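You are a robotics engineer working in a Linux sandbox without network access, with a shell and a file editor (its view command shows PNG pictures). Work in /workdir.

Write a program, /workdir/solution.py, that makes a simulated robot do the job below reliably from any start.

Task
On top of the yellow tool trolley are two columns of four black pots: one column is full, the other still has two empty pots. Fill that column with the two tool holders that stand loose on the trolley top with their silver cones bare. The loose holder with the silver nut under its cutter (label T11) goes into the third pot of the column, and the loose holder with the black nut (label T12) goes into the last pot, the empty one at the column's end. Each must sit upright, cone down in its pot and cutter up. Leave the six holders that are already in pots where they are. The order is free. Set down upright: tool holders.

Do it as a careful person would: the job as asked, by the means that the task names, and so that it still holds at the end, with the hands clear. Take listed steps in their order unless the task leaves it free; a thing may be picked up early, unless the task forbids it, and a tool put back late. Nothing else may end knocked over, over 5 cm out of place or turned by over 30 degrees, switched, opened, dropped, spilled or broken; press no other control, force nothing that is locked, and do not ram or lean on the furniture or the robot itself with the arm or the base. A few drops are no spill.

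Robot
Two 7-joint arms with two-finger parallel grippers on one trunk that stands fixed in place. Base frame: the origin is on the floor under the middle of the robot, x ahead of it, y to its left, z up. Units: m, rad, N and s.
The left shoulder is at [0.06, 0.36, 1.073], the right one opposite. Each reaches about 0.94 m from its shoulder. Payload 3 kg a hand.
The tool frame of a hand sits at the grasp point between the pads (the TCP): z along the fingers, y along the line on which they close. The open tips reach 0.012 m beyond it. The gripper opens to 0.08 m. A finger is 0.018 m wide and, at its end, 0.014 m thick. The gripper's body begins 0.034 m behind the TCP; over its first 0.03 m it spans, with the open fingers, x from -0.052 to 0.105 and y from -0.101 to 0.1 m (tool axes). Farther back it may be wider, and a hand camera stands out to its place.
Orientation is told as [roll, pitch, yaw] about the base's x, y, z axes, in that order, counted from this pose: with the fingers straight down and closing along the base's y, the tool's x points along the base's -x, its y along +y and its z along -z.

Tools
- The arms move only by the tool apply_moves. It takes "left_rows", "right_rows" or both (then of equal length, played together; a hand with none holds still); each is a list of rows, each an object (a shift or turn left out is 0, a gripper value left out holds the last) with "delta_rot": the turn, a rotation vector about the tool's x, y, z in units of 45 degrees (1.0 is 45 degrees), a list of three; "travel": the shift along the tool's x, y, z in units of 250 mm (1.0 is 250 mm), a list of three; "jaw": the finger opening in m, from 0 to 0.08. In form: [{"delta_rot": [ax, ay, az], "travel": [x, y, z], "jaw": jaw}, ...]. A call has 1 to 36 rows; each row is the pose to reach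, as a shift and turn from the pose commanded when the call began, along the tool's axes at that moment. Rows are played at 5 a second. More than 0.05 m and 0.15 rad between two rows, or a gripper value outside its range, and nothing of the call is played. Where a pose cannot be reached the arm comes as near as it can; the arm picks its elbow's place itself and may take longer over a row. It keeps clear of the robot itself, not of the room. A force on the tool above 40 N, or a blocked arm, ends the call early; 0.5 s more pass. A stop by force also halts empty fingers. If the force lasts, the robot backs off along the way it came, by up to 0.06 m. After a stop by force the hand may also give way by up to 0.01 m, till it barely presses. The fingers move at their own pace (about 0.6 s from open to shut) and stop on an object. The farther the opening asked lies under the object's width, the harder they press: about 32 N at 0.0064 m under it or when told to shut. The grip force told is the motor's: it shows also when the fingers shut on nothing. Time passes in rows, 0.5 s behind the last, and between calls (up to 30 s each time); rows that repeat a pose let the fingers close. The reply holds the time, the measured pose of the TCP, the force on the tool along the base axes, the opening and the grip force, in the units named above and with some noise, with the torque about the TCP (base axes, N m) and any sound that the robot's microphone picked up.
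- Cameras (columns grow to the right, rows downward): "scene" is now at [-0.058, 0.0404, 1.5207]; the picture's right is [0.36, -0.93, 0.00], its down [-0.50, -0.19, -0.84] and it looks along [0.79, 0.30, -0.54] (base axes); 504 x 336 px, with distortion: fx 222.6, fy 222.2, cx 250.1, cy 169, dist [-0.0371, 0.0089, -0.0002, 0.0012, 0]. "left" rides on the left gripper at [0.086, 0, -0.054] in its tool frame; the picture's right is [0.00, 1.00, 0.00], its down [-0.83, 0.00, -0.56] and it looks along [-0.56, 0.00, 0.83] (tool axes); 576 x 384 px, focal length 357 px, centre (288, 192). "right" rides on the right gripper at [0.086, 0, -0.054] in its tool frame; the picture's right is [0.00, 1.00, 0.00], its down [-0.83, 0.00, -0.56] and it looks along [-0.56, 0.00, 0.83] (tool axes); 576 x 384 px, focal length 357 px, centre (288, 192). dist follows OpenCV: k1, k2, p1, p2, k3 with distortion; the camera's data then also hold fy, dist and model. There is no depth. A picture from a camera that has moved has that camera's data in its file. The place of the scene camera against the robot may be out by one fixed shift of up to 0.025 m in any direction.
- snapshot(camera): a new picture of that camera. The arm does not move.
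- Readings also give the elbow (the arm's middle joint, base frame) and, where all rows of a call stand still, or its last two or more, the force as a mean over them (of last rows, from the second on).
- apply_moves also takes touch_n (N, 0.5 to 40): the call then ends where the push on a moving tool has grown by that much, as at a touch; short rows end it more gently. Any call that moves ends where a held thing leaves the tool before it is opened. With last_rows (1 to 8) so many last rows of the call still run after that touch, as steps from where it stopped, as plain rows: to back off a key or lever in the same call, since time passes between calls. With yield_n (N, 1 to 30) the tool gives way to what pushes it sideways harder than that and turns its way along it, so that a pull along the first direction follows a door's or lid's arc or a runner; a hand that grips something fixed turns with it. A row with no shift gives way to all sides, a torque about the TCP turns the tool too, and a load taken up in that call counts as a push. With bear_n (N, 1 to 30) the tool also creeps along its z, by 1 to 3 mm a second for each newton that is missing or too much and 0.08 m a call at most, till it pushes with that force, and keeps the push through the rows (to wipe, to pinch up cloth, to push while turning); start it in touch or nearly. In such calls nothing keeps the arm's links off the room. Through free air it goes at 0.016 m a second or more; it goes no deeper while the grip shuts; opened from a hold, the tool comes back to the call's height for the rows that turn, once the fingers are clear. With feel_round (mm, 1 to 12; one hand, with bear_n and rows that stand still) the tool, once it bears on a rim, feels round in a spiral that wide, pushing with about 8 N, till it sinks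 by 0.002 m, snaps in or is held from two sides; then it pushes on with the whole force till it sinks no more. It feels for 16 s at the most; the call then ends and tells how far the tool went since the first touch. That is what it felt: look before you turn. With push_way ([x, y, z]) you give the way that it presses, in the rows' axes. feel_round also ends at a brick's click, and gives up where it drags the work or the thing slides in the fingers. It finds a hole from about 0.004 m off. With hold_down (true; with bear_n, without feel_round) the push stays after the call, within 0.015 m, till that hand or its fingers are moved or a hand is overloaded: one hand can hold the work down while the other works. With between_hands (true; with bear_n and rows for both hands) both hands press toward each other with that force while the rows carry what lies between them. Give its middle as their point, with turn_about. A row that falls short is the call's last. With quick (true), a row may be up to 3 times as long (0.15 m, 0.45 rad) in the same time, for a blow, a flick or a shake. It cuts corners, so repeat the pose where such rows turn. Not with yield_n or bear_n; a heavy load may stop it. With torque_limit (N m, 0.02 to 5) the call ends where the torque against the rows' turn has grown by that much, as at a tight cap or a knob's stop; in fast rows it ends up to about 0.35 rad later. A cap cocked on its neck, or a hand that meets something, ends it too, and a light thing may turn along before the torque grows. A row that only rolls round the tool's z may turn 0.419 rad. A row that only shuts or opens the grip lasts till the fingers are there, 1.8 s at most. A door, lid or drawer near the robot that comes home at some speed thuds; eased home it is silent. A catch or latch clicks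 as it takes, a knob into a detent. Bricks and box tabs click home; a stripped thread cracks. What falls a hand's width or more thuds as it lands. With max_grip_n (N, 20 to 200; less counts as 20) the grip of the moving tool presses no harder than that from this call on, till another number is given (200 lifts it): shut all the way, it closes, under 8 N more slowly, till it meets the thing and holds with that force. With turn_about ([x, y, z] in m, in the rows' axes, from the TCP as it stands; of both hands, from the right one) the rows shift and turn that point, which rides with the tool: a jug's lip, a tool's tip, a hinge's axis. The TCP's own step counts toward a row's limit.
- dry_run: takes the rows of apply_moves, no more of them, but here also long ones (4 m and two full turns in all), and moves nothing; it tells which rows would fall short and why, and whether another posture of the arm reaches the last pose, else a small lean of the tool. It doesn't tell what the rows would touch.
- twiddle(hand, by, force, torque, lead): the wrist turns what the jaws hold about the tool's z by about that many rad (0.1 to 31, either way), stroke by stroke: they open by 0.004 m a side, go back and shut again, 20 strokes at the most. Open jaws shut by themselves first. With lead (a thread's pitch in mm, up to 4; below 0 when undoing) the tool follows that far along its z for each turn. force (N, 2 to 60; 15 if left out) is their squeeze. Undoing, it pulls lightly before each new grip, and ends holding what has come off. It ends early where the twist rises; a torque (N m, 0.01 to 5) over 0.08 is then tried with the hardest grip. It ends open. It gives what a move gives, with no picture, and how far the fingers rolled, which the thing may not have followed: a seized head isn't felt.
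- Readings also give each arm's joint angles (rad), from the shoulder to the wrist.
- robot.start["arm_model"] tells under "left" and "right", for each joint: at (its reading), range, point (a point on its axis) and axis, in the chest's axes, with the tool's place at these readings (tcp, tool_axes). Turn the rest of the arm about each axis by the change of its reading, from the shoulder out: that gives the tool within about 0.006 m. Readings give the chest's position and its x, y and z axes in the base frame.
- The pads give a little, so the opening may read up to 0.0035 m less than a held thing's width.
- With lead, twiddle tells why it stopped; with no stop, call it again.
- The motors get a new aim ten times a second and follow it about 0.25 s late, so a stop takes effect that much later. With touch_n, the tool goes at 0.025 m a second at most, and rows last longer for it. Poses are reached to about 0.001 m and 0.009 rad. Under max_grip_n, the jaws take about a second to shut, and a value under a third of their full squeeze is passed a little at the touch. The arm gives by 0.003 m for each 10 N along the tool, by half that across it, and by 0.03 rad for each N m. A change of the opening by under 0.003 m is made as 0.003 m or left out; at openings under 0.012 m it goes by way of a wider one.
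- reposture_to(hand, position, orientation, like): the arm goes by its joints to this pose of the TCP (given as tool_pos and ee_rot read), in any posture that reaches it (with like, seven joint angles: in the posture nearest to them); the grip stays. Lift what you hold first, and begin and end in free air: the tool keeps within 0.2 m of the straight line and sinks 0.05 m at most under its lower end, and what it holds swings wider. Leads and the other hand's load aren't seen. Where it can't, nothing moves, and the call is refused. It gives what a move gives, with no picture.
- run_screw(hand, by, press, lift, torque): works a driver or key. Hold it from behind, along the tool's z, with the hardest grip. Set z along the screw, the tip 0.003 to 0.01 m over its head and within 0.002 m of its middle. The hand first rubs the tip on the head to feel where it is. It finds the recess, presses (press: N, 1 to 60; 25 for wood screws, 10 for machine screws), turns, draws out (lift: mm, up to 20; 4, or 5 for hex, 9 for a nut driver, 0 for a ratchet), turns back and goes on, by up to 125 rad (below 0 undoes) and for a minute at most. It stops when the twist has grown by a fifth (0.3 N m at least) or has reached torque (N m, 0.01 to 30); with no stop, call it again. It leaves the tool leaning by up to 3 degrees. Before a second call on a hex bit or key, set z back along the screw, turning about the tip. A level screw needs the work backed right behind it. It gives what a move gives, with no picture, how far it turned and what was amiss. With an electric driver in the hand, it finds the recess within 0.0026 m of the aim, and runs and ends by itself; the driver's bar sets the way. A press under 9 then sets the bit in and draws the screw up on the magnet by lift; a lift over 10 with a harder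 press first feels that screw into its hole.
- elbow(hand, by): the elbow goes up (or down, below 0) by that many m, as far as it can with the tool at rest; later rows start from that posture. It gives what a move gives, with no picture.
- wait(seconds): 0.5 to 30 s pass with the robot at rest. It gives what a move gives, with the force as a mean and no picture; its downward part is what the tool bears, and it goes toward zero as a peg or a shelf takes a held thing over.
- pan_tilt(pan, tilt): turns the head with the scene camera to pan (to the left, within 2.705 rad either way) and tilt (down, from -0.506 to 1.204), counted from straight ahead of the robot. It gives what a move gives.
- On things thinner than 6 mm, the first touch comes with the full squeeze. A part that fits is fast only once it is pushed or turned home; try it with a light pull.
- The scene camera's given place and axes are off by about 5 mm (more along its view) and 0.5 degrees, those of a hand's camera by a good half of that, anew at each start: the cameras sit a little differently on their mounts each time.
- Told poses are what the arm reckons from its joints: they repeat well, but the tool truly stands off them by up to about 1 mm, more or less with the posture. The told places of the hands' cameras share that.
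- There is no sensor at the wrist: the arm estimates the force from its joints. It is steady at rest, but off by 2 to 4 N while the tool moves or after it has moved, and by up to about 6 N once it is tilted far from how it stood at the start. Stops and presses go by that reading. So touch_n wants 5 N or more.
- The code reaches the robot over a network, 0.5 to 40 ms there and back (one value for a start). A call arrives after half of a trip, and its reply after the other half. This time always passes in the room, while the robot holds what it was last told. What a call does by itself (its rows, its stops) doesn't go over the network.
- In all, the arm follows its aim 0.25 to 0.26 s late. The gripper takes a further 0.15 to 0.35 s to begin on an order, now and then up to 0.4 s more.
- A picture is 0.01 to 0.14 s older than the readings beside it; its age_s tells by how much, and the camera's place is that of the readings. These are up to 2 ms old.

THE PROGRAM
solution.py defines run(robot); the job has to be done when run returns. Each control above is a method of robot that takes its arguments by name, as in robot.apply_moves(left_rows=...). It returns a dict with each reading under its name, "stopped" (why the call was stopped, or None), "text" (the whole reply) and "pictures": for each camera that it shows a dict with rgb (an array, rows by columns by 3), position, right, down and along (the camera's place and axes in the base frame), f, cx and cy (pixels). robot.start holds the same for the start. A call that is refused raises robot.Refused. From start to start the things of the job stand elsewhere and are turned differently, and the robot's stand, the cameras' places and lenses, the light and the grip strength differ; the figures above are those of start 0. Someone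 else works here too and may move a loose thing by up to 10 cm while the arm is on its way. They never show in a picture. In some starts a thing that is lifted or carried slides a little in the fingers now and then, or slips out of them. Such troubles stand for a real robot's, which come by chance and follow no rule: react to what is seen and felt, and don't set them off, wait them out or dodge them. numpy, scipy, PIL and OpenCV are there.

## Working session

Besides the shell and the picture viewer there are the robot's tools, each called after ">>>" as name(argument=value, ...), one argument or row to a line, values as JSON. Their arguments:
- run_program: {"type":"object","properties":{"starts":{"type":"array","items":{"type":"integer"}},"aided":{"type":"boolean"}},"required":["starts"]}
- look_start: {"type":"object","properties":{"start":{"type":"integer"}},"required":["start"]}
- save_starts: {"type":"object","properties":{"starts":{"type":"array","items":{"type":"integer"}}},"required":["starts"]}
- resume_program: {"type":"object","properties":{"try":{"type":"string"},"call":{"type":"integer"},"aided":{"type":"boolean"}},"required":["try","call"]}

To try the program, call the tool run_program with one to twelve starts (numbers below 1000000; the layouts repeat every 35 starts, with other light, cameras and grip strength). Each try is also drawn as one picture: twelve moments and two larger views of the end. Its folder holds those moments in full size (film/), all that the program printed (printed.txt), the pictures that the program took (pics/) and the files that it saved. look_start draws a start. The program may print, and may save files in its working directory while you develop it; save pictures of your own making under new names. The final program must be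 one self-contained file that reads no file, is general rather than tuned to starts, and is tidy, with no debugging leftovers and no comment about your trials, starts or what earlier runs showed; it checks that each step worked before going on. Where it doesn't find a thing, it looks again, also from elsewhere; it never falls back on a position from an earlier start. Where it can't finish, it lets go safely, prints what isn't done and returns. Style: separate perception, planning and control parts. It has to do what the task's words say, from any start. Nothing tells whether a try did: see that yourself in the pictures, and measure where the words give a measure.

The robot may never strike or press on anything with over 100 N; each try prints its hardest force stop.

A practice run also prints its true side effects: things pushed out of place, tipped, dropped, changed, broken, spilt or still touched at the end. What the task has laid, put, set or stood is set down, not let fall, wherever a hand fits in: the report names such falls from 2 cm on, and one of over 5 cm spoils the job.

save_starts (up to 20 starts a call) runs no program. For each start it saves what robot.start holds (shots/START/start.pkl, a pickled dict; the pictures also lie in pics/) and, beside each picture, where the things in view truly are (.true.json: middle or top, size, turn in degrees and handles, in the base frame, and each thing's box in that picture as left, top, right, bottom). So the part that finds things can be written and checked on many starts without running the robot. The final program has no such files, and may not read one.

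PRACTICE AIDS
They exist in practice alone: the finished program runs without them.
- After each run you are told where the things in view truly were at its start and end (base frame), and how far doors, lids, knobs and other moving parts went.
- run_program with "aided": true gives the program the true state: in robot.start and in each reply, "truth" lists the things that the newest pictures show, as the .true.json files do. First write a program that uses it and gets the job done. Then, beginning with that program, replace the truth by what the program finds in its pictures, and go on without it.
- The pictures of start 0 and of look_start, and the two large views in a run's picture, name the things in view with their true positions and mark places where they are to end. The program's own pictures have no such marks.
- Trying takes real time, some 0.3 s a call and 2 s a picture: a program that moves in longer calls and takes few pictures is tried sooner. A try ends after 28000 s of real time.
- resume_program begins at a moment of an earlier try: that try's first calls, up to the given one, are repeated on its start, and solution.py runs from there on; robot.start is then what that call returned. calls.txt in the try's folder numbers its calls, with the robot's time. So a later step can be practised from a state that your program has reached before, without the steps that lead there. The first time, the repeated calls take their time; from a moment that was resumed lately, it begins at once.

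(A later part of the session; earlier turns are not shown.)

```bash
cd /workdir && cat dev/pt0.py dev/calib.py dev/logm.py dev/tight.py dev/plantest.py dev/study.py; cat runs/006_start1/say.txt | cut -c1-330 | head -80; ls runs/006_start1 runs/006_start1/*/ | head -80
```

```text
import sys,pickle,time,glob; sys.path.insert(0,'dev')
from study import layout,Z
exec(''.join(open(f'src/{n}.py').read() for n in ['00_head','10_perception']))
def mk(e,mounts): return View(e['pic'],mounts[e['cam']],None if e['cam']=='scene' else e['readings'][e['cam']+'_gripper_width'])
for s in [0,1,2,4,6,8,13,16]:
    log=pickle.load(open(f'runs/006_start{s}/log.pkl','rb')); pots,loose,full,u,v=layout(s)
    mounts={c:np.zeros(6) for c in ('scene','left','right')}
    t0=time.time()
    tr=find_trolley([mk(log[0],mounts)],np.array([0.8,0,TROLLEY_HEIGHT]),0.9)
    vs=[mk(e,mounts) for e in log if e['tag']=='survey']
    tr2=find_trolley(vs,tr.middle,0.5); t1=time.time()
    ps=find_pots(vs,tr2); t2=time.time()
    allp=np.array(pots+full)
    err=lambda: max(np.linalg.norm(allp-p.foot[:2],axis=1).min() for p in ps)*1e3
    print(s,len(vs),(tr.middle[:2]-pots[0]).round(3),np.array([u,v])@(tr2.middle[:2]-pots[0]).round(3),np.degrees([tr.heading,tr2.heading]),'pot err %.1f'%err(),'t %.1f %.1f'%(t1-t0,t2-t1))
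    rack=[Body('racked',p.foot+.005*UP,seated=True) for p in ps]
    fr=[free(ps+rack,[.02,.02,.01,0,0,.05],ps[1].foot)]
    for reach,soft in [(.009,6),(.005,3),(.003,2)]:
        for w in vs: w.edges=match_edges(w,tr2.outline,ps+rack,reach)
        for _ in range(2): adjust(vs,fr,soft,True)
    print('   err %.1f'%err(),'z %.4f'%ps[0].foot[2],'open',[round(openness(vs,p),2) for p in sorted(ps,key=lambda p:np.linalg.norm(allp-p.foot[:2],axis=1).argmin())],'t %.1f'%(time.time()-t2))
import sys,pickle,time,glob; sys.path.insert(0,'dev')
from study import layout,Z
exec(''.join(open(f'src/{n}.py').read() for n in ['00_head','10_perception']))
def mk(e,mounts): return View(e['pic'],mounts[e['cam']],None if e['cam']=='scene' else e['readings'][e['cam']+'_gripper_width'])
def group(body,p):
    h=p[2]; r=np.hypot(p[0],p[1])
    if body.kind=='pot':
        return 'bore' if r<0.028 else 'pot_lo' if h<body.parts[0][1]+1e-4 else 'pot_hi' if h>POT_HEIGHT-1e-4 else 'pot_side'
    for name,lo,hi,_,rr in body.parts:
        if lo-1e-4<h<hi+1e-4 and abs(r-np.interp(h,[lo,hi],[_,rr]))<2e-4:
            return name+('_lo' if h<lo+1e-4 else '_hi' if h>hi-1e-4 else '_side')
G=['bore']+[a+b for a in('pot','cone','flange','neck','nut') for b in('_lo','_hi','_side')]
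NS=2*len(G)+1; H=np.eye(NS)/0.003**2; H[-1,-1]=1; g=np.zeros(NS); cnt=np.zeros(len(G))
for s in [0,1,2,4,6,8,13,16]:
    log=pickle.load(open(f'runs/006_start{s}/log.pkl','rb')); pots,loose,full,u,v=layout(s)
    mounts={c:np.zeros(6) for c in ('scene','left','right')}
    tr=Trolley(np.array([*pots[0],Z]),np.arctan2(u[1],u[0]))
    ps=[Body('pot',np.array([*p,Z])) for p in pots+full]; rack=[Body('racked',p.foot+.005*UP,seated=True) for p in ps[2:]]
    L=[Body('T11',np.array([*loose[0],Z])),Body('T12',np.array([*loose[1],Z]))]
    es=[]
    for e in log[1:]:
        if e['tag'].startswith('gripped'): break
        es.append(e)
    vs=[mk(e,mounts) for e in es]
    fr=[free(ps+rack,[.0003,.0003,0,0,0,0])]+[free([l],[.0003,.0003,0,0,0,0]) for l in L]
    for reach,soft in [(.009,6),(.005,3),(.003,2),(.002,2)]:
        for w in vs: w.edges=match_edges(w,tr.outline,ps+rack+L,reach)
        for _ in range(2): adjust(vs,fr,soft,True)
    print(s,[(m[:3]*1e3).round(1).tolist()+np.degrees(m[3:]).round(2).tolist() for m in (mounts['left'],mounts['right'])],[round(float(support(vs,l)[0]),2) for l in L+ps[:2]])
    errors=[(w.error,PICTURE_DOUBT) for w in vs]+[(mounts[c],MOUNT_DOUBT) for c in HANDS]
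    n=6*len(errors); A=np.zeros((n+NS,n+NS)); b=np.zeros(n+NS); A[:n,:n]=np.eye(n); b[:n]=-np.concatenate([e/d for e,d in errors])
    for view in vs:
        pose=view.pose
        for body,edges in view.edges.items():
            points,miss,doubt=edge_misses(view,body,edges)
            local=(points-pose.p)@pose.R
            slope=np.column_stack([edges.normals,-(edges.normals*local[:,:2]).sum(1)/local[:,2]])*view.picture['f']/local[:,2:]
            J=np.zeros((len(miss),n+NS))
            for k,(error,d) in enumerate(errors):
                if error is view.error or error is view.mount: J[:,6*k:6*k+6]=-np.hstack([slope,np.cross(local,slope)])*d
            slope=slope@pose.R.T
            pol=np.sign(look_up(view.gray,edges.pixels+edges.normals)-look_up(view.gray,edges.pixels-edges.normals))
            for i,p in enumerate(edges.points):
                k=G.index(group(body,p)); cnt[k]+=1
                J[i,n+2*k]=slope[i]@unit(p*[1,1,0]); J[i,n+2*k+1]=slope[i,2]
            J[:,-1]=pol
            w=1/doubt**2/(1+(miss/(3*doubt))**2)**2
            A+=J.T@(J*w[:,None]); b+=J.T@(miss*w)
    X=np.linalg.solve(A[:n,:n],np.c_[A[:n,n:],b[:n]])
    H+=A[n:,n:]-A[n:,:n]@X[:,:-1]; g+=b[n:]-A[n:,:n]@X[:,-1]
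    if s==int(sys.argv[1]):
        ims=[]
        for w in (vs[0],vs[2],vs[-3],vs[-2]):
            im=cv2.resize(w.rgb[:,:,::-1].astype(np.uint8),None,fx=1.4,fy=1.4)
            for body,e in w.edges.items():
                _,miss,d=edge_misses(w,body,e)
                for p,m,dd in zip(e.pixels,miss,d): cv2.circle(im,tuple(int(round(x)) for x in (p+.5)*1.4-.5),1,(0,255,0) if abs(m)<2*dd else (0,0,255),-1)
            ims.append(im)
        cv2.imwrite('dev/m.png',np.vstack([np.hstack(ims[:2]),np.hstack(ims[2:])]))
x=np.linalg.solve(H,g); sd=np.sqrt(np.diag(np.linalg.inv(H)))
for k,nm in enumerate(G): print(nm,int(cnt[k]),'dr %.2f+-%.2f dh %.2f+-%.2f'%(x[2*k]*1e3,sd[2*k]*1e3,x[2*k+1]*1e3,sd[2*k+1]*1e3))
print('pixel bias toward bright',x[-1])
import sys,pickle,cv2,numpy as np
log=pickle.load(open(sys.argv[1]+'/log.pkl','rb')); pats=sys.argv[4:]
ims=[]
for e in log:
    if pats and not any(e['tag'].startswith(p) for p in pats): continue
    im=e['pic']['rgb'][:,:,::-1].copy(); im=cv2.copyMakeBorder(im,0,384-im.shape[0],0,576-im.shape[1],0)
    cv2.putText(im,e['tag']+' '+e['cam'],(5,18),0,0.6,(255,0,255),2); ims.append(im)
c=int(sys.argv[2])
while len(ims)%c: ims.append(np.zeros_like(ims[0]))
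m=np.vstack([np.hstack(ims[i:i+c]) for i in range(0,len(ims),c)])
cv2.imwrite('dev/m.png',cv2.resize(m,None,fx=float(sys.argv[3]),fy=float(sys.argv[3]),interpolation=cv2.INTER_AREA))
import sys,pickle,time; sys.path.insert(0,'dev')
from study import layout,Z
exec(open('src/00_head.py').read()+open('src/20_planning.py').read())
np.set_printoptions(linewidth=200,suppress=True)
s=16
st=pickle.load(open(f'shots/{s}/start.pkl','rb')); arm=ArmModel(st,'left')
pots,loose,full,u,v=layout(s)
B=lambda k,p,dz=0:Body(k,np.array([*p,Z+dz]))
fixed=[B('pot',p) for p in pots+full]+[B('racked',p,.005) for p in full]
ob=Obstacles(Z,fixed+[B('T12',loose[1])]); H=B('T11',loose[0])
for g in grips_for(H):
    hs=np.radians(np.arange(-60,70,3.)); poses=[g.pose(H,h) for h in hs]; P,R=stacked(poses)
    hand=ob.tool_clearance(P,R,HAND_BALLS)
    rng=np.random.default_rng(0); K=30
    seeds=np.resize(POSTURES,(len(hs)*K,7))+rng.normal(0,.7,(len(hs)*K,7))*[1,0,1,0,1,0,0]; I=np.repeat(np.arange(len(hs)),K)
    q,e=arm.solve(seeds,P[I],R[I],60,.3); a=np.where(e<.001,arm.clearance(q,ob),-1)
    tot=np.minimum(a,hand[I]); k=tot.argmax()
    op=arm.options([g.pose(H,h) for h in HEADINGS],ob)
    pl=arm.options(seat_poses(H.moved(poses[0].inverse()),np.array([*pots[0],Z+.005])),ob)
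    print(round(np.degrees(g.tilt)),'best %.1f heading %.0f hand %.1f arm %.1f'%(tot[k]*1e3,np.degrees(hs[I[k]]),hand[I[k]]*1e3,a[k]*1e3),q[k].round(2),'| coarse',max([o[0] for o in op],default=-1)*1e3,'place',max([o[0] for o in pl],default=-1)*1e3)
import sys,pickle,time; sys.path.insert(0,'dev')
from study import layout,Z
exec(open('src/00_head.py').read()+open('src/20_planning.py').read())
def hd(R): return np.degrees(np.arctan2(-R[0,1],R[1,1]))
for s in map(int,sys.argv[1:]):
    st=pickle.load(open(f'shots/{s}/start.pkl','rb')); arms={h:ArmModel(st,h) for h in HANDS}
    pots,loose,full,u,v=layout(s)
    B=lambda k,p,dz=0:Body(k,np.array([*p,Z+dz]))
    fixed=[B('pot',p) for p in pots+full]+[B('racked',p,.005) for p in full]
    line=f'{s:2d}'
    for k,kind in enumerate(['T11','T12']):
        t0=time.process_time()
        ob=Obstacles(Z,fixed+([B('T12',loose[1])] if k==0 else [B('T11',pots[0],.005)]))
        for h in HANDS:
            t=plan_transfer(arms[h],B(kind,loose[k]),np.array([*pots[k],Z+.005]),ob)
            line+=f' | {kind} {h[0]} '+('-' if t is None else f'{t.score*1e3:.0f} room {t.room*1e3:.0f} t{np.degrees(t.grip.tilt):.0f} h{hd(t.grasp.R):.0f}')
        line+=f' ({time.process_time()-t0:.1f}s)'
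    print(line,flush=True)
import sys; sys.path.insert(0,'dev')
from base import *; from kin import *
import json,time
def layout(s):
    th={}
    for c in ['scene','left','right']:
        for t in json.load(open(f'shots/{s}/pics/000_{c}.true.json'))['things']:
            th[(t['name'],tuple(t.get('centre',t.get('top'))))]=t
    pots=[np.array(t['top'][:2]) for t in th.values() if 'top' in t]
    yaw=np.radians([t['yaw'] for t in th.values() if 'top' in t][0]); u=np.array([np.cos(yaw),np.sin(yaw)]); v=np.array([u[1],-u[0]])
    pots.sort(key=lambda p:p@u)
    loose=sorted([t for t in th.values() if 'centre' in t and t['foot_top_z'][0]<0.782],key=lambda t:t['size'][2])
    full=[pots[0]-0.11*u,pots[0]-0.22*u]+[pots[1]-0.11*k*u+0.14*v for k in range(4)]
    return pots,[np.array(t['centre'][:2]) for t in loose],full,u,v
Z=0.779
B=[]
for y in np.linspace(-.091,.091,11):
    for x in(-.011,.011):
        for z in(-.044,-.066,-.088): B.append((x,y,z,.011))
for sg in(-1,1):
    B+=[(0,sg*.047,.002,.011),(0,sg*.052,-.012,.012),(0,sg*.056,-.028,.013)]
B+=[(-.041,0,-.055,.017),(-.041,0,-.073,.017),(.093,0,-.067,.021),(.07,0,-.078,.008),(.05,0,-.086,.008)]
B=np.array(B)
def clear(P,r,cyl):
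    d=np.linalg.norm(P[...,None,:2]-cyl[:,:2],axis=-1)-cyl[:,2]; h=P[...,None,2]-cyl[:,3]
    D=np.where((d>0)&(h>0),np.hypot(d,h),np.maximum(d,h)).min(-1)
    return (np.minimum(D,P[...,2]-Z)-r).min(-1)
def cyls(holders,empty):
    c=[(p[0],p[1],r,Z+h) for p in holders for r,h in((.034,.087),(.024,.135),(.008,.19))]+[(p[0],p[1],.034,Z+.07) for p in empty]
    return np.array(c)
yaws=np.radians(np.arange(-180,180,10))
def best(arm,hand,xy,z,cyl,tilt,flip):
    R=np.array([tool_R(y,np.radians(tilt),flip) for y in yaws]); P=np.tile([*xy,z],(len(R),1))
    c=np.minimum(*[clear((P-b*R[:,:,2])[:,None]+B[:,:3]@R.transpose(0,2,1),B[:,3],cyl) for b in (0,0.04)])
    ok=c>0.003
    out=np.full(len(R),-1.0)
    if not ok.any(): return out
    seeds=np.array([[0,0.2,0,2,0,.8,0],[-.8,.6,1.1,2,-.6,.6,0],[.8,.5,-.6,2,.6,.6,0]])
    if flip: seeds=np.vstack([seeds+[0,0,0,0,0,0,-2.8],seeds+[0,0,0,0,0,0,1.8]])
    idx=np.where(ok)[0]; I=np.repeat(idx,len(seeds)); q=np.tile(seeds,(len(idx),1))
    q,e=arm.ik(q,P[I],R[I],40)
    ca=clear(*arm.arm_balls(q),cyl)
    sc=np.where(e<0.001,np.minimum(ca,c[I]),-1).reshape(len(idx),-1).max(1)
    out[idx]=sc
    return out
if __name__=='__main__':
  for s in range(25):
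    st=pickle.load(open(f'shots/{s}/start.pkl','rb')); arms={h:Arm(st,h) for h in('left','right')}
    pots,loose,full,u,v=layout(s)
    line=f'{s:2d}'
    for flip in (False,True):
      for k in (0,1):
        for first in (True,False):
            other=[loose[1-k]] if first else [pots[1-k]]
            cg=cyls(full+other,pots); cp=cyls(full+other,[pots[1-k]])
            res=[]
            for h in arms:
                for tilt in ([0,15,30,40,50] if k==0 else [47,55,65]):
                    z=Z+(.12 if tilt>45 else .127)
                    a=best(arms[h],h,loose[k],z,cg,tilt,flip)
                    if a.max()<0: continue
                    b=best(arms[h],h,pots[k],z+.005,cp,tilt,flip)
                    res.append((min(a.max(),b.max()),h[0],tilt,np.degrees(yaws[a.argmax()]),np.degrees(yaws[b.argmax()])))
            r=max(res) if res else (-1,'-',0,0,0)
            line+=' |%s%d%s %3.0f %s t%d %.0f>%.0f'%('F' if flip else 'n',11+k,'a' if first else 'b',max(r[0]*1000,-99),*r[1:])
    print(line,flush=True)
4.3 move left [0.3806 0.5001 1.2201] [0.6 0.1 0.1] [-0.003  0.    -0.002] None F [-0.3  0.2 -0.8] M [-0.09 -0.19 -0.22] w 0.08 0.1 q [0.358, -0.794, -0.518, 2.283, -0.358, 1.581, -0.028]  []
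6.3 move right [ 0.3798 -0.5001  1.2197] [-0.2 -0.1 -0.3] [-0.    -0.002 -0.002] None F [ 1.  -0.5  0.9] M [ 0.01  0.05 -0.08] w 0.08 0.1 q [-0.38, -0.661, -0.023, 2.306, -0.012, 1.494, -0.396]  []
11.2 move left [ 0.6326 -0.0816  1.1749] [-0.7 -0.5  0.1] [0.006 0.001 0.001] None F [-1.3  0.8  0.1] M [-0.02 -0.24 -0.21] w 0.08 0.0 q [0.806, 0.581, -0.258, 1.002, 0.166, 1.52, -0.454]  []
12.9 move left [ 0.5467 -0.1751  1.1752] [0.9 0.9 0.4] [-0.005 -0.003  0.003] None F [-0.7 -0.5 -0.8] M [-0.04 -0.17 -0.14] w 0.08 0.1 q [1.025, 0.569, -0.297, 1.028, 0.14, 1.496, 0.33]  []
17.8 move left [0.3832 0.4994 1.2191] [ 3.2 -0.6 -0.9] [ 0.     0.005 -0.003] None F [-1.2  0.8 -1.9] M [-0.21 -0.16 -0.13] w 0.08 0.0 q [0.613, -0.904, -0.646, 2.262, -0.494, 1.665, 0.124]  []
20.4 move right [ 0.6392 -0.2173  1.2212] [-1.5  0.9 -0.4] [-0.007  0.001  0.002] None F [ 0.3 -0.6  1.3] M [-0.04 -0.06  0.08] w 0.08 0.0 q [-0.148, 0.278, 0.424, 1.318, 0.024, 1.731, 0.74]  []
23.0 move right [ 0.6586 -0.3473  1.2209] [ 0.9 -0.7 -0.7] [0.008 0.004 0.003] None F [ 0.8 -0.6  0.8] M [ 0.04  0.12 -0.11] w 0.08 0.0 q [-0.295, 0.288, 0.449, 1.306, -0.236, 1.754, -0.609]  []
25.1 move right [ 0.3788 -0.4991  1.2186] [-1.2  0.9 -1.4] [ 0.004 -0.007  0.002] None F [1.3 1.1 2.6] M [-0.18  0.1  -0.03] w 0.08 0.1 q [-0.616, -0.675, 0.143, 2.314, 0.096, 1.494, -0.513]  []
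T11 right 0.030000000000000096 Grip(tilt=np.float64(0.8726646259971648), height=0.118, drawback=0.0) [-1.31   1.164  1.459  1.747 -0.393  0.88  -1.155]
30.5 move right [ 0.6386 -0.2643  1.0625] [ 1.  -2.3 -1.5] [-0.007  0.001 -0.002] None F [1.  0.3 2. ] M [-0.11 -0.06  0.07] w 0.08 0.1 q [-0.41, 0.297, 0.627, 1.731, -0.105, 1.372, 0.401]  []
32.6 move right [ 0.7239 -0.364   1.0661] [-0.4  0.7 -0.1] [ 0.002  0.003 -0.003] None F [1.2 0.2 1.1] M [-0.15  0.09  0.09] w 0.08 0.1 q [-0.412, 0.592, 0.574, 1.293, -0.279, 1.559, 0.159]  []
close ([0.764, -0.365, 0.858], 0, -122.0)
35.1 reposture right [ 0.7436 -0.4142  1.0496] [0.1 0.3 0.6] [ 0.003 -0.002  0.003] None F [ 1.3 -0.8  0.6] M [-0.22  0.18 -0.12] w 0.08 0.0 q [-1.306, 1.145, 1.447, 1.745, -0.36, 0.878, -1.178]  []
36.4 move right [ 0.7432 -0.4144  0.9414] [-0.3  0.1 -0.6] [ 0.001 -0.001 -0.003] None F [2.3 0.2 0.3] M [-0.18  0.22 -0.06] w 0.08 0.0 q [-1.267, 1.241, 1.3, 1.791, -0.414, 0.737, -1.262]  []
pre ([0.764, -0.365, 0.858], 0, -122.0)
38.7 move right [ 0.7638 -0.3667  0.8971] [-0.2 -1.7  0.1] [-0.008  0.002 -0.002] None F [ 2.4 -0.5  0.1] M [-0.19  0.17 -0.06] w 0.08 0.1 q [-1.133, 1.299, 1.229, 1.744, -0.464, 0.644, -1.23]  []
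39.4 move right [ 0.7636 -0.3647  0.8968] [-0.4  0.3 -0.2] [ 0.003  0.001 -0.003] None F [ 2.  -1.3  0.6] M [-0.18  0.24 -0.06] w 0.08 0.1 q [-1.133, 1.306, 1.232, 1.744, -0.461, 0.642, -1.232]  []
at ([0.764, -0.365, 0.858], 0, -122.0)
41.5 jaw right [ 0.764  -0.3649  0.897 ]   None F [ 2.8 -1.   0.4] M [-0.22  0.27 -0.13] w 0.0478 34.1 q [-1.131, 1.307, 1.234, 1.738, -0.459, 0.653, -1.237]  []
([0.764, -0.365, 0.858], 0, -122.0)
every row is in reach
43.6 move right [ 0.7633 -0.3653  1.0034] [-0.7 -0.4 -0.6] [0. 0. 0.] None F [ 0.2 -2.5 -8.4] M [-0.17  0.16 -0.23] w 0.0478 33.9 q [-1.183, 1.173, 1.36, 1.745, -0.384, 0.759, -1.161]  []
lifted ([0.763, -0.365, 0.964], 0, -122.0) [ 0.7633 -0.3654  0.9644]
44.9 move right [ 0.7437 -0.2699  1.0042] [0.7 0.  0.2] [ 0.001 -0.    -0.001] None F [ 0.2 -0.5 -9.2] M [-0.27  0.01 -0.21] w 0.0478 34.2 q [-1.093, 1.171, 1.381, 1.812, -0.408, 0.731, -1.134]  []
45.6 move right [ 0.7429 -0.2695  0.9868] [-0.1  0.4 -0.2] [ 0.003 -0.001 -0.003] None F [ 0.8 -1.5 -9. ] M [-0.19  0.18 -0.15] w 0.0478 34.3 q [-1.087, 1.189, 1.358, 1.82, -0.417, 0.709, -1.148]  []
above ([0.742, -0.269, 0.948], 0, -114.0) [ 0.7429 -0.2695  0.9478]
50.1 move right [ 0.744  -0.2704  0.902 ] [ 1.  -0.5  8. ] [ 0.003  0.    -0.001] stopped in row 19 (right hand): the force on the tool changed by as much as was asked; the commanded pose now lies on the row's line, as far along as the tool got F [ 0.3 -1.1 -7.1] M [-0.15  0.07 -0.17] w 0.0478 33.8 q [-1.037, 1.281, 1.239, 1.81,
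gap [ 0.001  -0.0005  0.    ]
([0.743, -0.271, 0.863], 0, -114.0)
51.7 jaw right [ 0.7428 -0.27    0.9023]   None F [ 0.  -1.1  1.3] M [-0.23  0.1  -0.26] w 0.0797 0.0 q [-1.035, 1.272, 1.236, 1.813, -0.456, 0.618, -1.22]  []
53.0 move right [ 0.7294 -0.3218  0.947 ] [ 0.3 -0.1 -0.5] [0. 0. 0.] None F [ 1.2 -2.4  1.8] M [-0.23  0.17 -0.09] w 0.0797 0.1 q [-1.175, 1.22, 1.314, 1.855, -0.415, 0.721, -1.244]  []
([0.743, -0.27, 0.863], 0, -114.0)
54.8 move right [ 0.7296 -0.3225  1.1503] [ 0.3 -0.6  0.3] [0.002 0.002 0.007] None F [0.1 0.2 0.1] M [-0.26  0.07 -0.25] w 0.0797 0.1 q [-1.223, 1.04, 1.58, 1.696, -0.281, 1.005, -1.107]  []
57.9 move right [ 0.3786 -0.4978  1.2177] [-1.4  2.2 -2.3] [ 0.002 -0.005 -0.005] None F [-0.4  0.8  0.7] M [-0.03  0.01  0.02] w 0.0797 0.0 q [-2.443, 0.984, 2.468, 2.276, -0.552, 1.702, 0.202]  []
T12 right 0.029999999999999985 Grip(tilt=np.float64(0.8726646259971648), height=0.118, drawback=0.0) [-0.438 -0.106 -0.024  2.346  0.896  1.286 -2.213]
62.1 move right [ 0.6376 -0.262   1.0637] [-0.   0.  -0.3] [ 0.002  0.002 -0.   ] None F [1.2 1.1 0.3] M [-0.2   0.03  0.04] w 0.0797 0.1 q [-2.107, -0.424, 2.101, 1.719, 0.401, 1.438, 0.051]  []
63.6 move right [ 0.4926 -0.3828  1.0672] [-0.7  0.1  1. ] [-0.002 -0.005  0.004] None F [-0.2  1.   2.3] M [-0.15 -0.02  0.05] w 0.0797 0.1 q [-2.07, 0.44, 2.119, 2.272, -0.344, 1.342, 0.3]  []
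close ([0.533, -0.385, 0.863], 0, 80.0)
68.7 reposture right [ 0.5191 -0.4375  1.0487] [-0.  -0.7 -0.3] [ 0.003 -0.    -0.001] None F [ 0.8 -1.4  0. ] M [-0.21  0.15 -0.12] w 0.0797 0.1 q [-0.497, -0.105, 0.033, 2.346, 0.902, 1.292, -2.217]  []
69.8 move right [ 0.5195 -0.4371  0.9427] [ 0.4 -0.3  0.7] [ 0.002 -0.003 -0.001] None F [ 1.1 -1.1  1.4] M [-0.26  0.13 -0.1 ] w 0.0797 0.0 q [-0.476, 0.096, 0.038, 2.391, 0.986, 1.127, -2.416]  []
pre ([0.533, -0.385, 0.863], 0, 80.0)
71.4 move right [ 0.5322 -0.3845  0.8963] [-0.8  0.5 -0.7] [-0.004  0.001  0.   ] None F [0.  0.1 0.7] M [-0.27  0.06 -0.18] w 0.0797 0.1 q [-0.403, 0.185, 0.106, 2.412, 1.117, 0.99, -2.471]  []
72.3 move right [ 0.5329 -0.3853  0.8974] [-0.1 -0.3  0.4] [-0.004  0.001  0.   ] None F [-0.1  0.   0.5] M [-0.2   0.01 -0.17] w 0.0797 0.0 q [-0.403, 0.185, 0.106, 2.41, 1.115, 0.99, -2.47]  []
at ([0.533, -0.385, 0.863], 0, 80.0)
74.0 jaw right [ 0.5331 -0.3853  0.8975]   None F [0.9 0.1 0.3] M [-0.21  0.05 -0.17] w 0.0472 34.1 q [-0.403, 0.185, 0.106, 2.41, 1.114, 0.991, -2.468]  []
([0.533, -0.385, 0.863], 0, 80.0)
every row is in reach
75.6 move right [ 0.5331 -0.3851  0.9657] [  0.    0.2 -38.3] [-0.003 -0.001 -0.002] stopped in row 4 (right hand): the held thing left the tool; the commanded pose is now the measured one F [ 1.3 -1.4  1.5] M [-0.1   0.09 -0.12] w 0.0371 0.2 q [-0.407, 0.024, 0.094, 2.421, 1.038, 1.079, -2.325]  ['stopped in row 4 (right hand):
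lifted ([0.532, -0.384, 0.863], 0, 78.0) [ 0.533  -0.3849  0.9307]
77.5 jaw right [ 0.5329 -0.3852  0.9659]   None F [ 1.8 -0.6  1.7] M [-0.2   0.12 -0.03] w 0.0796 0.1 q [-0.407, 0.024, 0.093, 2.419, 1.038, 1.08, -2.325]  []
79.0 move right [ 0.5327 -0.3853  1.1497] [-0.2 -0.1 -0.3] [-0.002  0.001 -0.004] None F [ 0.7 -3.  -0.1] M [ 0.06  0.1  -0.17] w 0.0796 0.1 q [-0.412, -0.251, 0.047, 2.262, 0.895, 1.368, -1.976]  []
83.2 move right [ 0.6408 -0.2172  1.2217] [0.1 1.  0.1] [-0.001 -0.003  0.005] None F [ 0.4 -0.4  1.7] M [-0.12 -0.08  0.02] w 0.0796 0.0 q [-0.328, 0.307, 0.653, 1.319, -0.038, 1.726, 0.777]  []
85.8 move right [ 0.6564 -0.3468  1.2213] [-1.3 -0.2 -0.3] [0.002 0.005 0.001] None F [ 0.9 -0.1  1.1] M [0.04 0.09 0.04] w 0.0796 0.0 q [-0.476, 0.316, 0.686, 1.311, -0.307, 1.768, -0.56]  []
88.1 move right [ 0.3797 -0.4991  1.2196] [-0.3  0.9 -0.4] [ 0.003 -0.003  0.002] None F [0.7 0.5 1.2] M [-0.14  0.02 -0.05] w 0.0796 0.1 q [-0.808, -0.695, 0.278, 2.302, 0.182, 1.513, -0.604]  []
T12 left 0.029999999999999985 Grip(tilt=np.float64(0.8726646259971648), height=0.118, drawback=0.0) [ 1.759  1.051 -1.031  1.251  0.196  0.605  0.925]
94.8 move left [ 0.5828 -0.2252  1.0412] [0.2 1.9 0.3] [0.    0.    0.007] None F [-0.3  0.7 -0.6] M [-0.06 -0.19 -0.21] w 0.08 0.1 q [0.991, 0.869, -0.286, 0.866, 0.194, 1.368, 0.396]  []
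96.7 move left [ 0.4793 -0.3039  1.0479] [-0.7 -0.4  0.7] [ 0.001 -0.004 -0.005] None F [-1.9 -1.2  3. ] M [ 0.27 -0.26 -0.19] w 0.08 0.0 q [1.086, 0.853, -0.155, 0.859, 0.117, 1.368, -0.045]  []
close ([0.531, -0.384, 0.863], 0, 78.0)
98.9 reposture left [ 0.4798 -0.3701  1.0495] [0.6 0.  0.5] [-0.    -0.001 -0.   ] None F [-2.4 -0.5 -2.7] M [-0.1  -0.3   0.09] w 0.08 0.1 q [1.745, 1.035, -1.007, 1.25, 0.152, 0.6, 0.946]  []
100.2 move left [ 0.4788 -0.3703  0.942 ] [-0.4 -0.2  0. ] [-0.001 -0.003 -0.   ] None F [-1.5 -0.8 -1.4] M [ 0.05 -0.24 -0.03] w 0.08 0.0 q [1.728, 1.178, -0.96, 1.279, 0.161, 0.469, 1.045]  []
pre ([0.531, -0.384, 0.863], 0, 78.0)
101.7 move left [ 0.5302 -0.3832  0.8961] [-0.8  0.8 -0.9] [0.003 0.006 0.003] None F [-1.3  0.2 -2.1] M [-0.18 -0.46 -0.17] w 0.08 0.0 q [1.508, 1.347, -0.899, 0.946, 0.168, 0.539, 1.054]  []
102.4 move left [ 0.531  -0.3845  0.8974] [ 0.  -0.5  0.4] [ 0.002 -0.002  0.001] None F [-1.   0.6 -1.8] M [-0.02 -0.25 -0.16] w 0.08 0.1 q [1.506, 1.354, -0.904, 0.937, 0.164, 0.539, 1.059]  []
at ([0.531, -0.384, 0.863], 0, 78.0)
104.9 jaw left [ 0.531  -0.3845  0.8979]   None F [0.3 0.4 0.9] M [-0.03 -0.25 -0.05] w 0.0469 34.1 q [1.506, 1.353, -0.904, 0.937, 0.164, 0.539, 1.061]  []
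([0.531, -0.384, 0.863], 0, 78.0)
every row is in reach
106.7 move left [ 0.5324 -0.3838  0.9867] [  1.4   0.7 -17.3] [-0.001  0.003 -0.005] stopped in row 6 (left hand): the held thing left the tool; the commanded pose is now the measured one F [-0.3 -1.  -2.4] M [-0.07 -0.29  0.05] w 0.0184 0.0 q [1.527, 1.199, -0.899, 0.99, 0.143, 0.604, 0.97]  ['stopped in row 6 (left hand): the 
lifted ([0.532, -0.384, 0.863], 0, 74.0) [ 0.5323 -0.3833  0.9513]
108.4 jaw left [ 0.5322 -0.3839  0.9871]   None F [-0.9 -0.7 -1.6] M [-0.06 -0.29  0.  ] w 0.08 0.0 q [1.527, 1.199, -0.899, 0.99, 0.143, 0.602, 0.97]  []
110.0 move left [ 0.5326 -0.3832  1.1497] [ 0.4  0.7 -0.3] [0.002 0.002 0.002] None F [-1.   1.9 -1.7] M [-0.12 -0.27 -0.29] w 0.08 0.0 q [1.403, 1.086, -0.864, 0.663, 0.12, 0.929, 0.857]  []
112.5 move left [ 0.633  -0.0816  1.1748] [-0.3 -0.5 -0. ] [-0.003  0.002 -0.001] None F [-1.6 -0.7 -2. ] M [-0.11 -0.39 -0.22] w 0.08 0.1 q [0.962, 0.611, -0.524, 1.009, 0.328, 1.531, -0.522]  []
114.3 move left [ 0.5463 -0.1761  1.1744] [ 0.5 -0.1 -0.4] [ 0.002 -0.003  0.005] None F [-0.4 -0.7 -0.5] M [ 0.24 -0.22 -0.19] w 0.08 0.2 q [1.21, 0.634, -0.623, 1.005, 0.332, 1.531, 0.253]  []
118.5 move left [0.3827 0.5012 1.2203] [2.7 1.2 0.3] [-0.003 -0.002 -0.007] None F [ 0.  -1.4 -0.6] M [ 0.01 -0.27 -0.16] w 0.08 0.1 q [0.846, -1.065, -0.726, 2.239, -0.634, 1.784, 0.279]  []
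T12 left 0.029999999999999985 Grip(tilt=np.float64(0.8726646259971648), height=0.118, drawback=0.0) [ 1.755  1.051 -1.029  1.248  0.194  0.605  0.924]
124.5 move left [ 0.5839 -0.2262  1.0379] [ 1.3  0.9 -3. ] [ 0.004 -0.001 -0.001] None F [-2.5 -1.1  0.3] M [ 0.18 -0.23 -0.16] w 0.08 0.0 q [1.124, 0.941, -0.593, 0.833, 0.447, 1.41, 0.312]  []
126.3 move left [ 0.4819 -0.3036  1.0472] [ 1.  -0.1 -0. ] [0.006 0.005 0.003] None F [-0.3 -0.5 -0.5] M [ 0.02 -0.08  0.02] w 0.08 0.0 q [1.239, 0.927, -0.518, 0.803, 0.419, 1.429, -0.129]  []
close ([0.532, -0.384, 0.863], 0, 74.0)
128.5 reposture left [ 0.4804 -0.3698  1.0488] [ 0.2  0.3 -0.2] [-0.    -0.001 -0.003] None F [-1.4  0.9 -1.4] M [-0.09 -0.38 -0.14] w 0.08 0.0 q [1.749, 1.038, -1.012, 1.253, 0.164, 0.597, 0.937]  []
129.6 move left [ 0.4797 -0.37    0.9428] [-0.5  0.1  0.8] [-0.002 -0.003  0.007] None F [-1.3  2.6 -0.9] M [-0.31 -0.29 -0.31] w 0.08 0.1 q [1.73, 1.185, -0.969, 1.272, 0.173, 0.478, 1.045]  []
runs/006_start1:
calls.txt
film
film.png
log.pkl
pics
printed.txt
say.txt
solution.py

runs/006_start1/film/:
00_0s.png
01_7s.png
02_30s.png
03_41s.png
04_64s.png
05_74s.png
06_88s.png
07_100s.png
08_118s.png
09_126s.png
10_150s.png
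11_150s.png

runs/006_start1/pics/:
000_left.json
000_left.png
000_right.json
000_right.png
000_scene.json
000_scene.png
005_scene.json
005_scene.png
007_left.json
007_left.png
010_left.json
010_left.png
014_right.json
014_right.png
016_right.json
016_right.png
020_right.json
020_right.png
022_right.json
022_right.png
026_right.json
026_right.png
029_right.json
029_right.png
032_right.json
032_right.png
035_right.json
035_right.png
038_right.json
038_right.png
041_right.json
041_right.png
044_right.json
044_right.png
049_right.json
049_right.png
052_right.json
052_right.png
056_right.json
056_right.png
059_right.json
059_right.png
062_right.json
062_right.png
065_right.json
065_right.png
070_right.json
070_right.png
073_right.json
073_right.png
075_scene.json
075_scene.png
078_left.json
078_left.png
080_left.json
```

```bash
cd /workdir && python3 dev/logm.py runs/006_start4 4 0.8 && ls -la dev/m.png
```

```text
-rw-r--r-- 1 agent agent 4707543 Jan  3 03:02 dev/m.png
```

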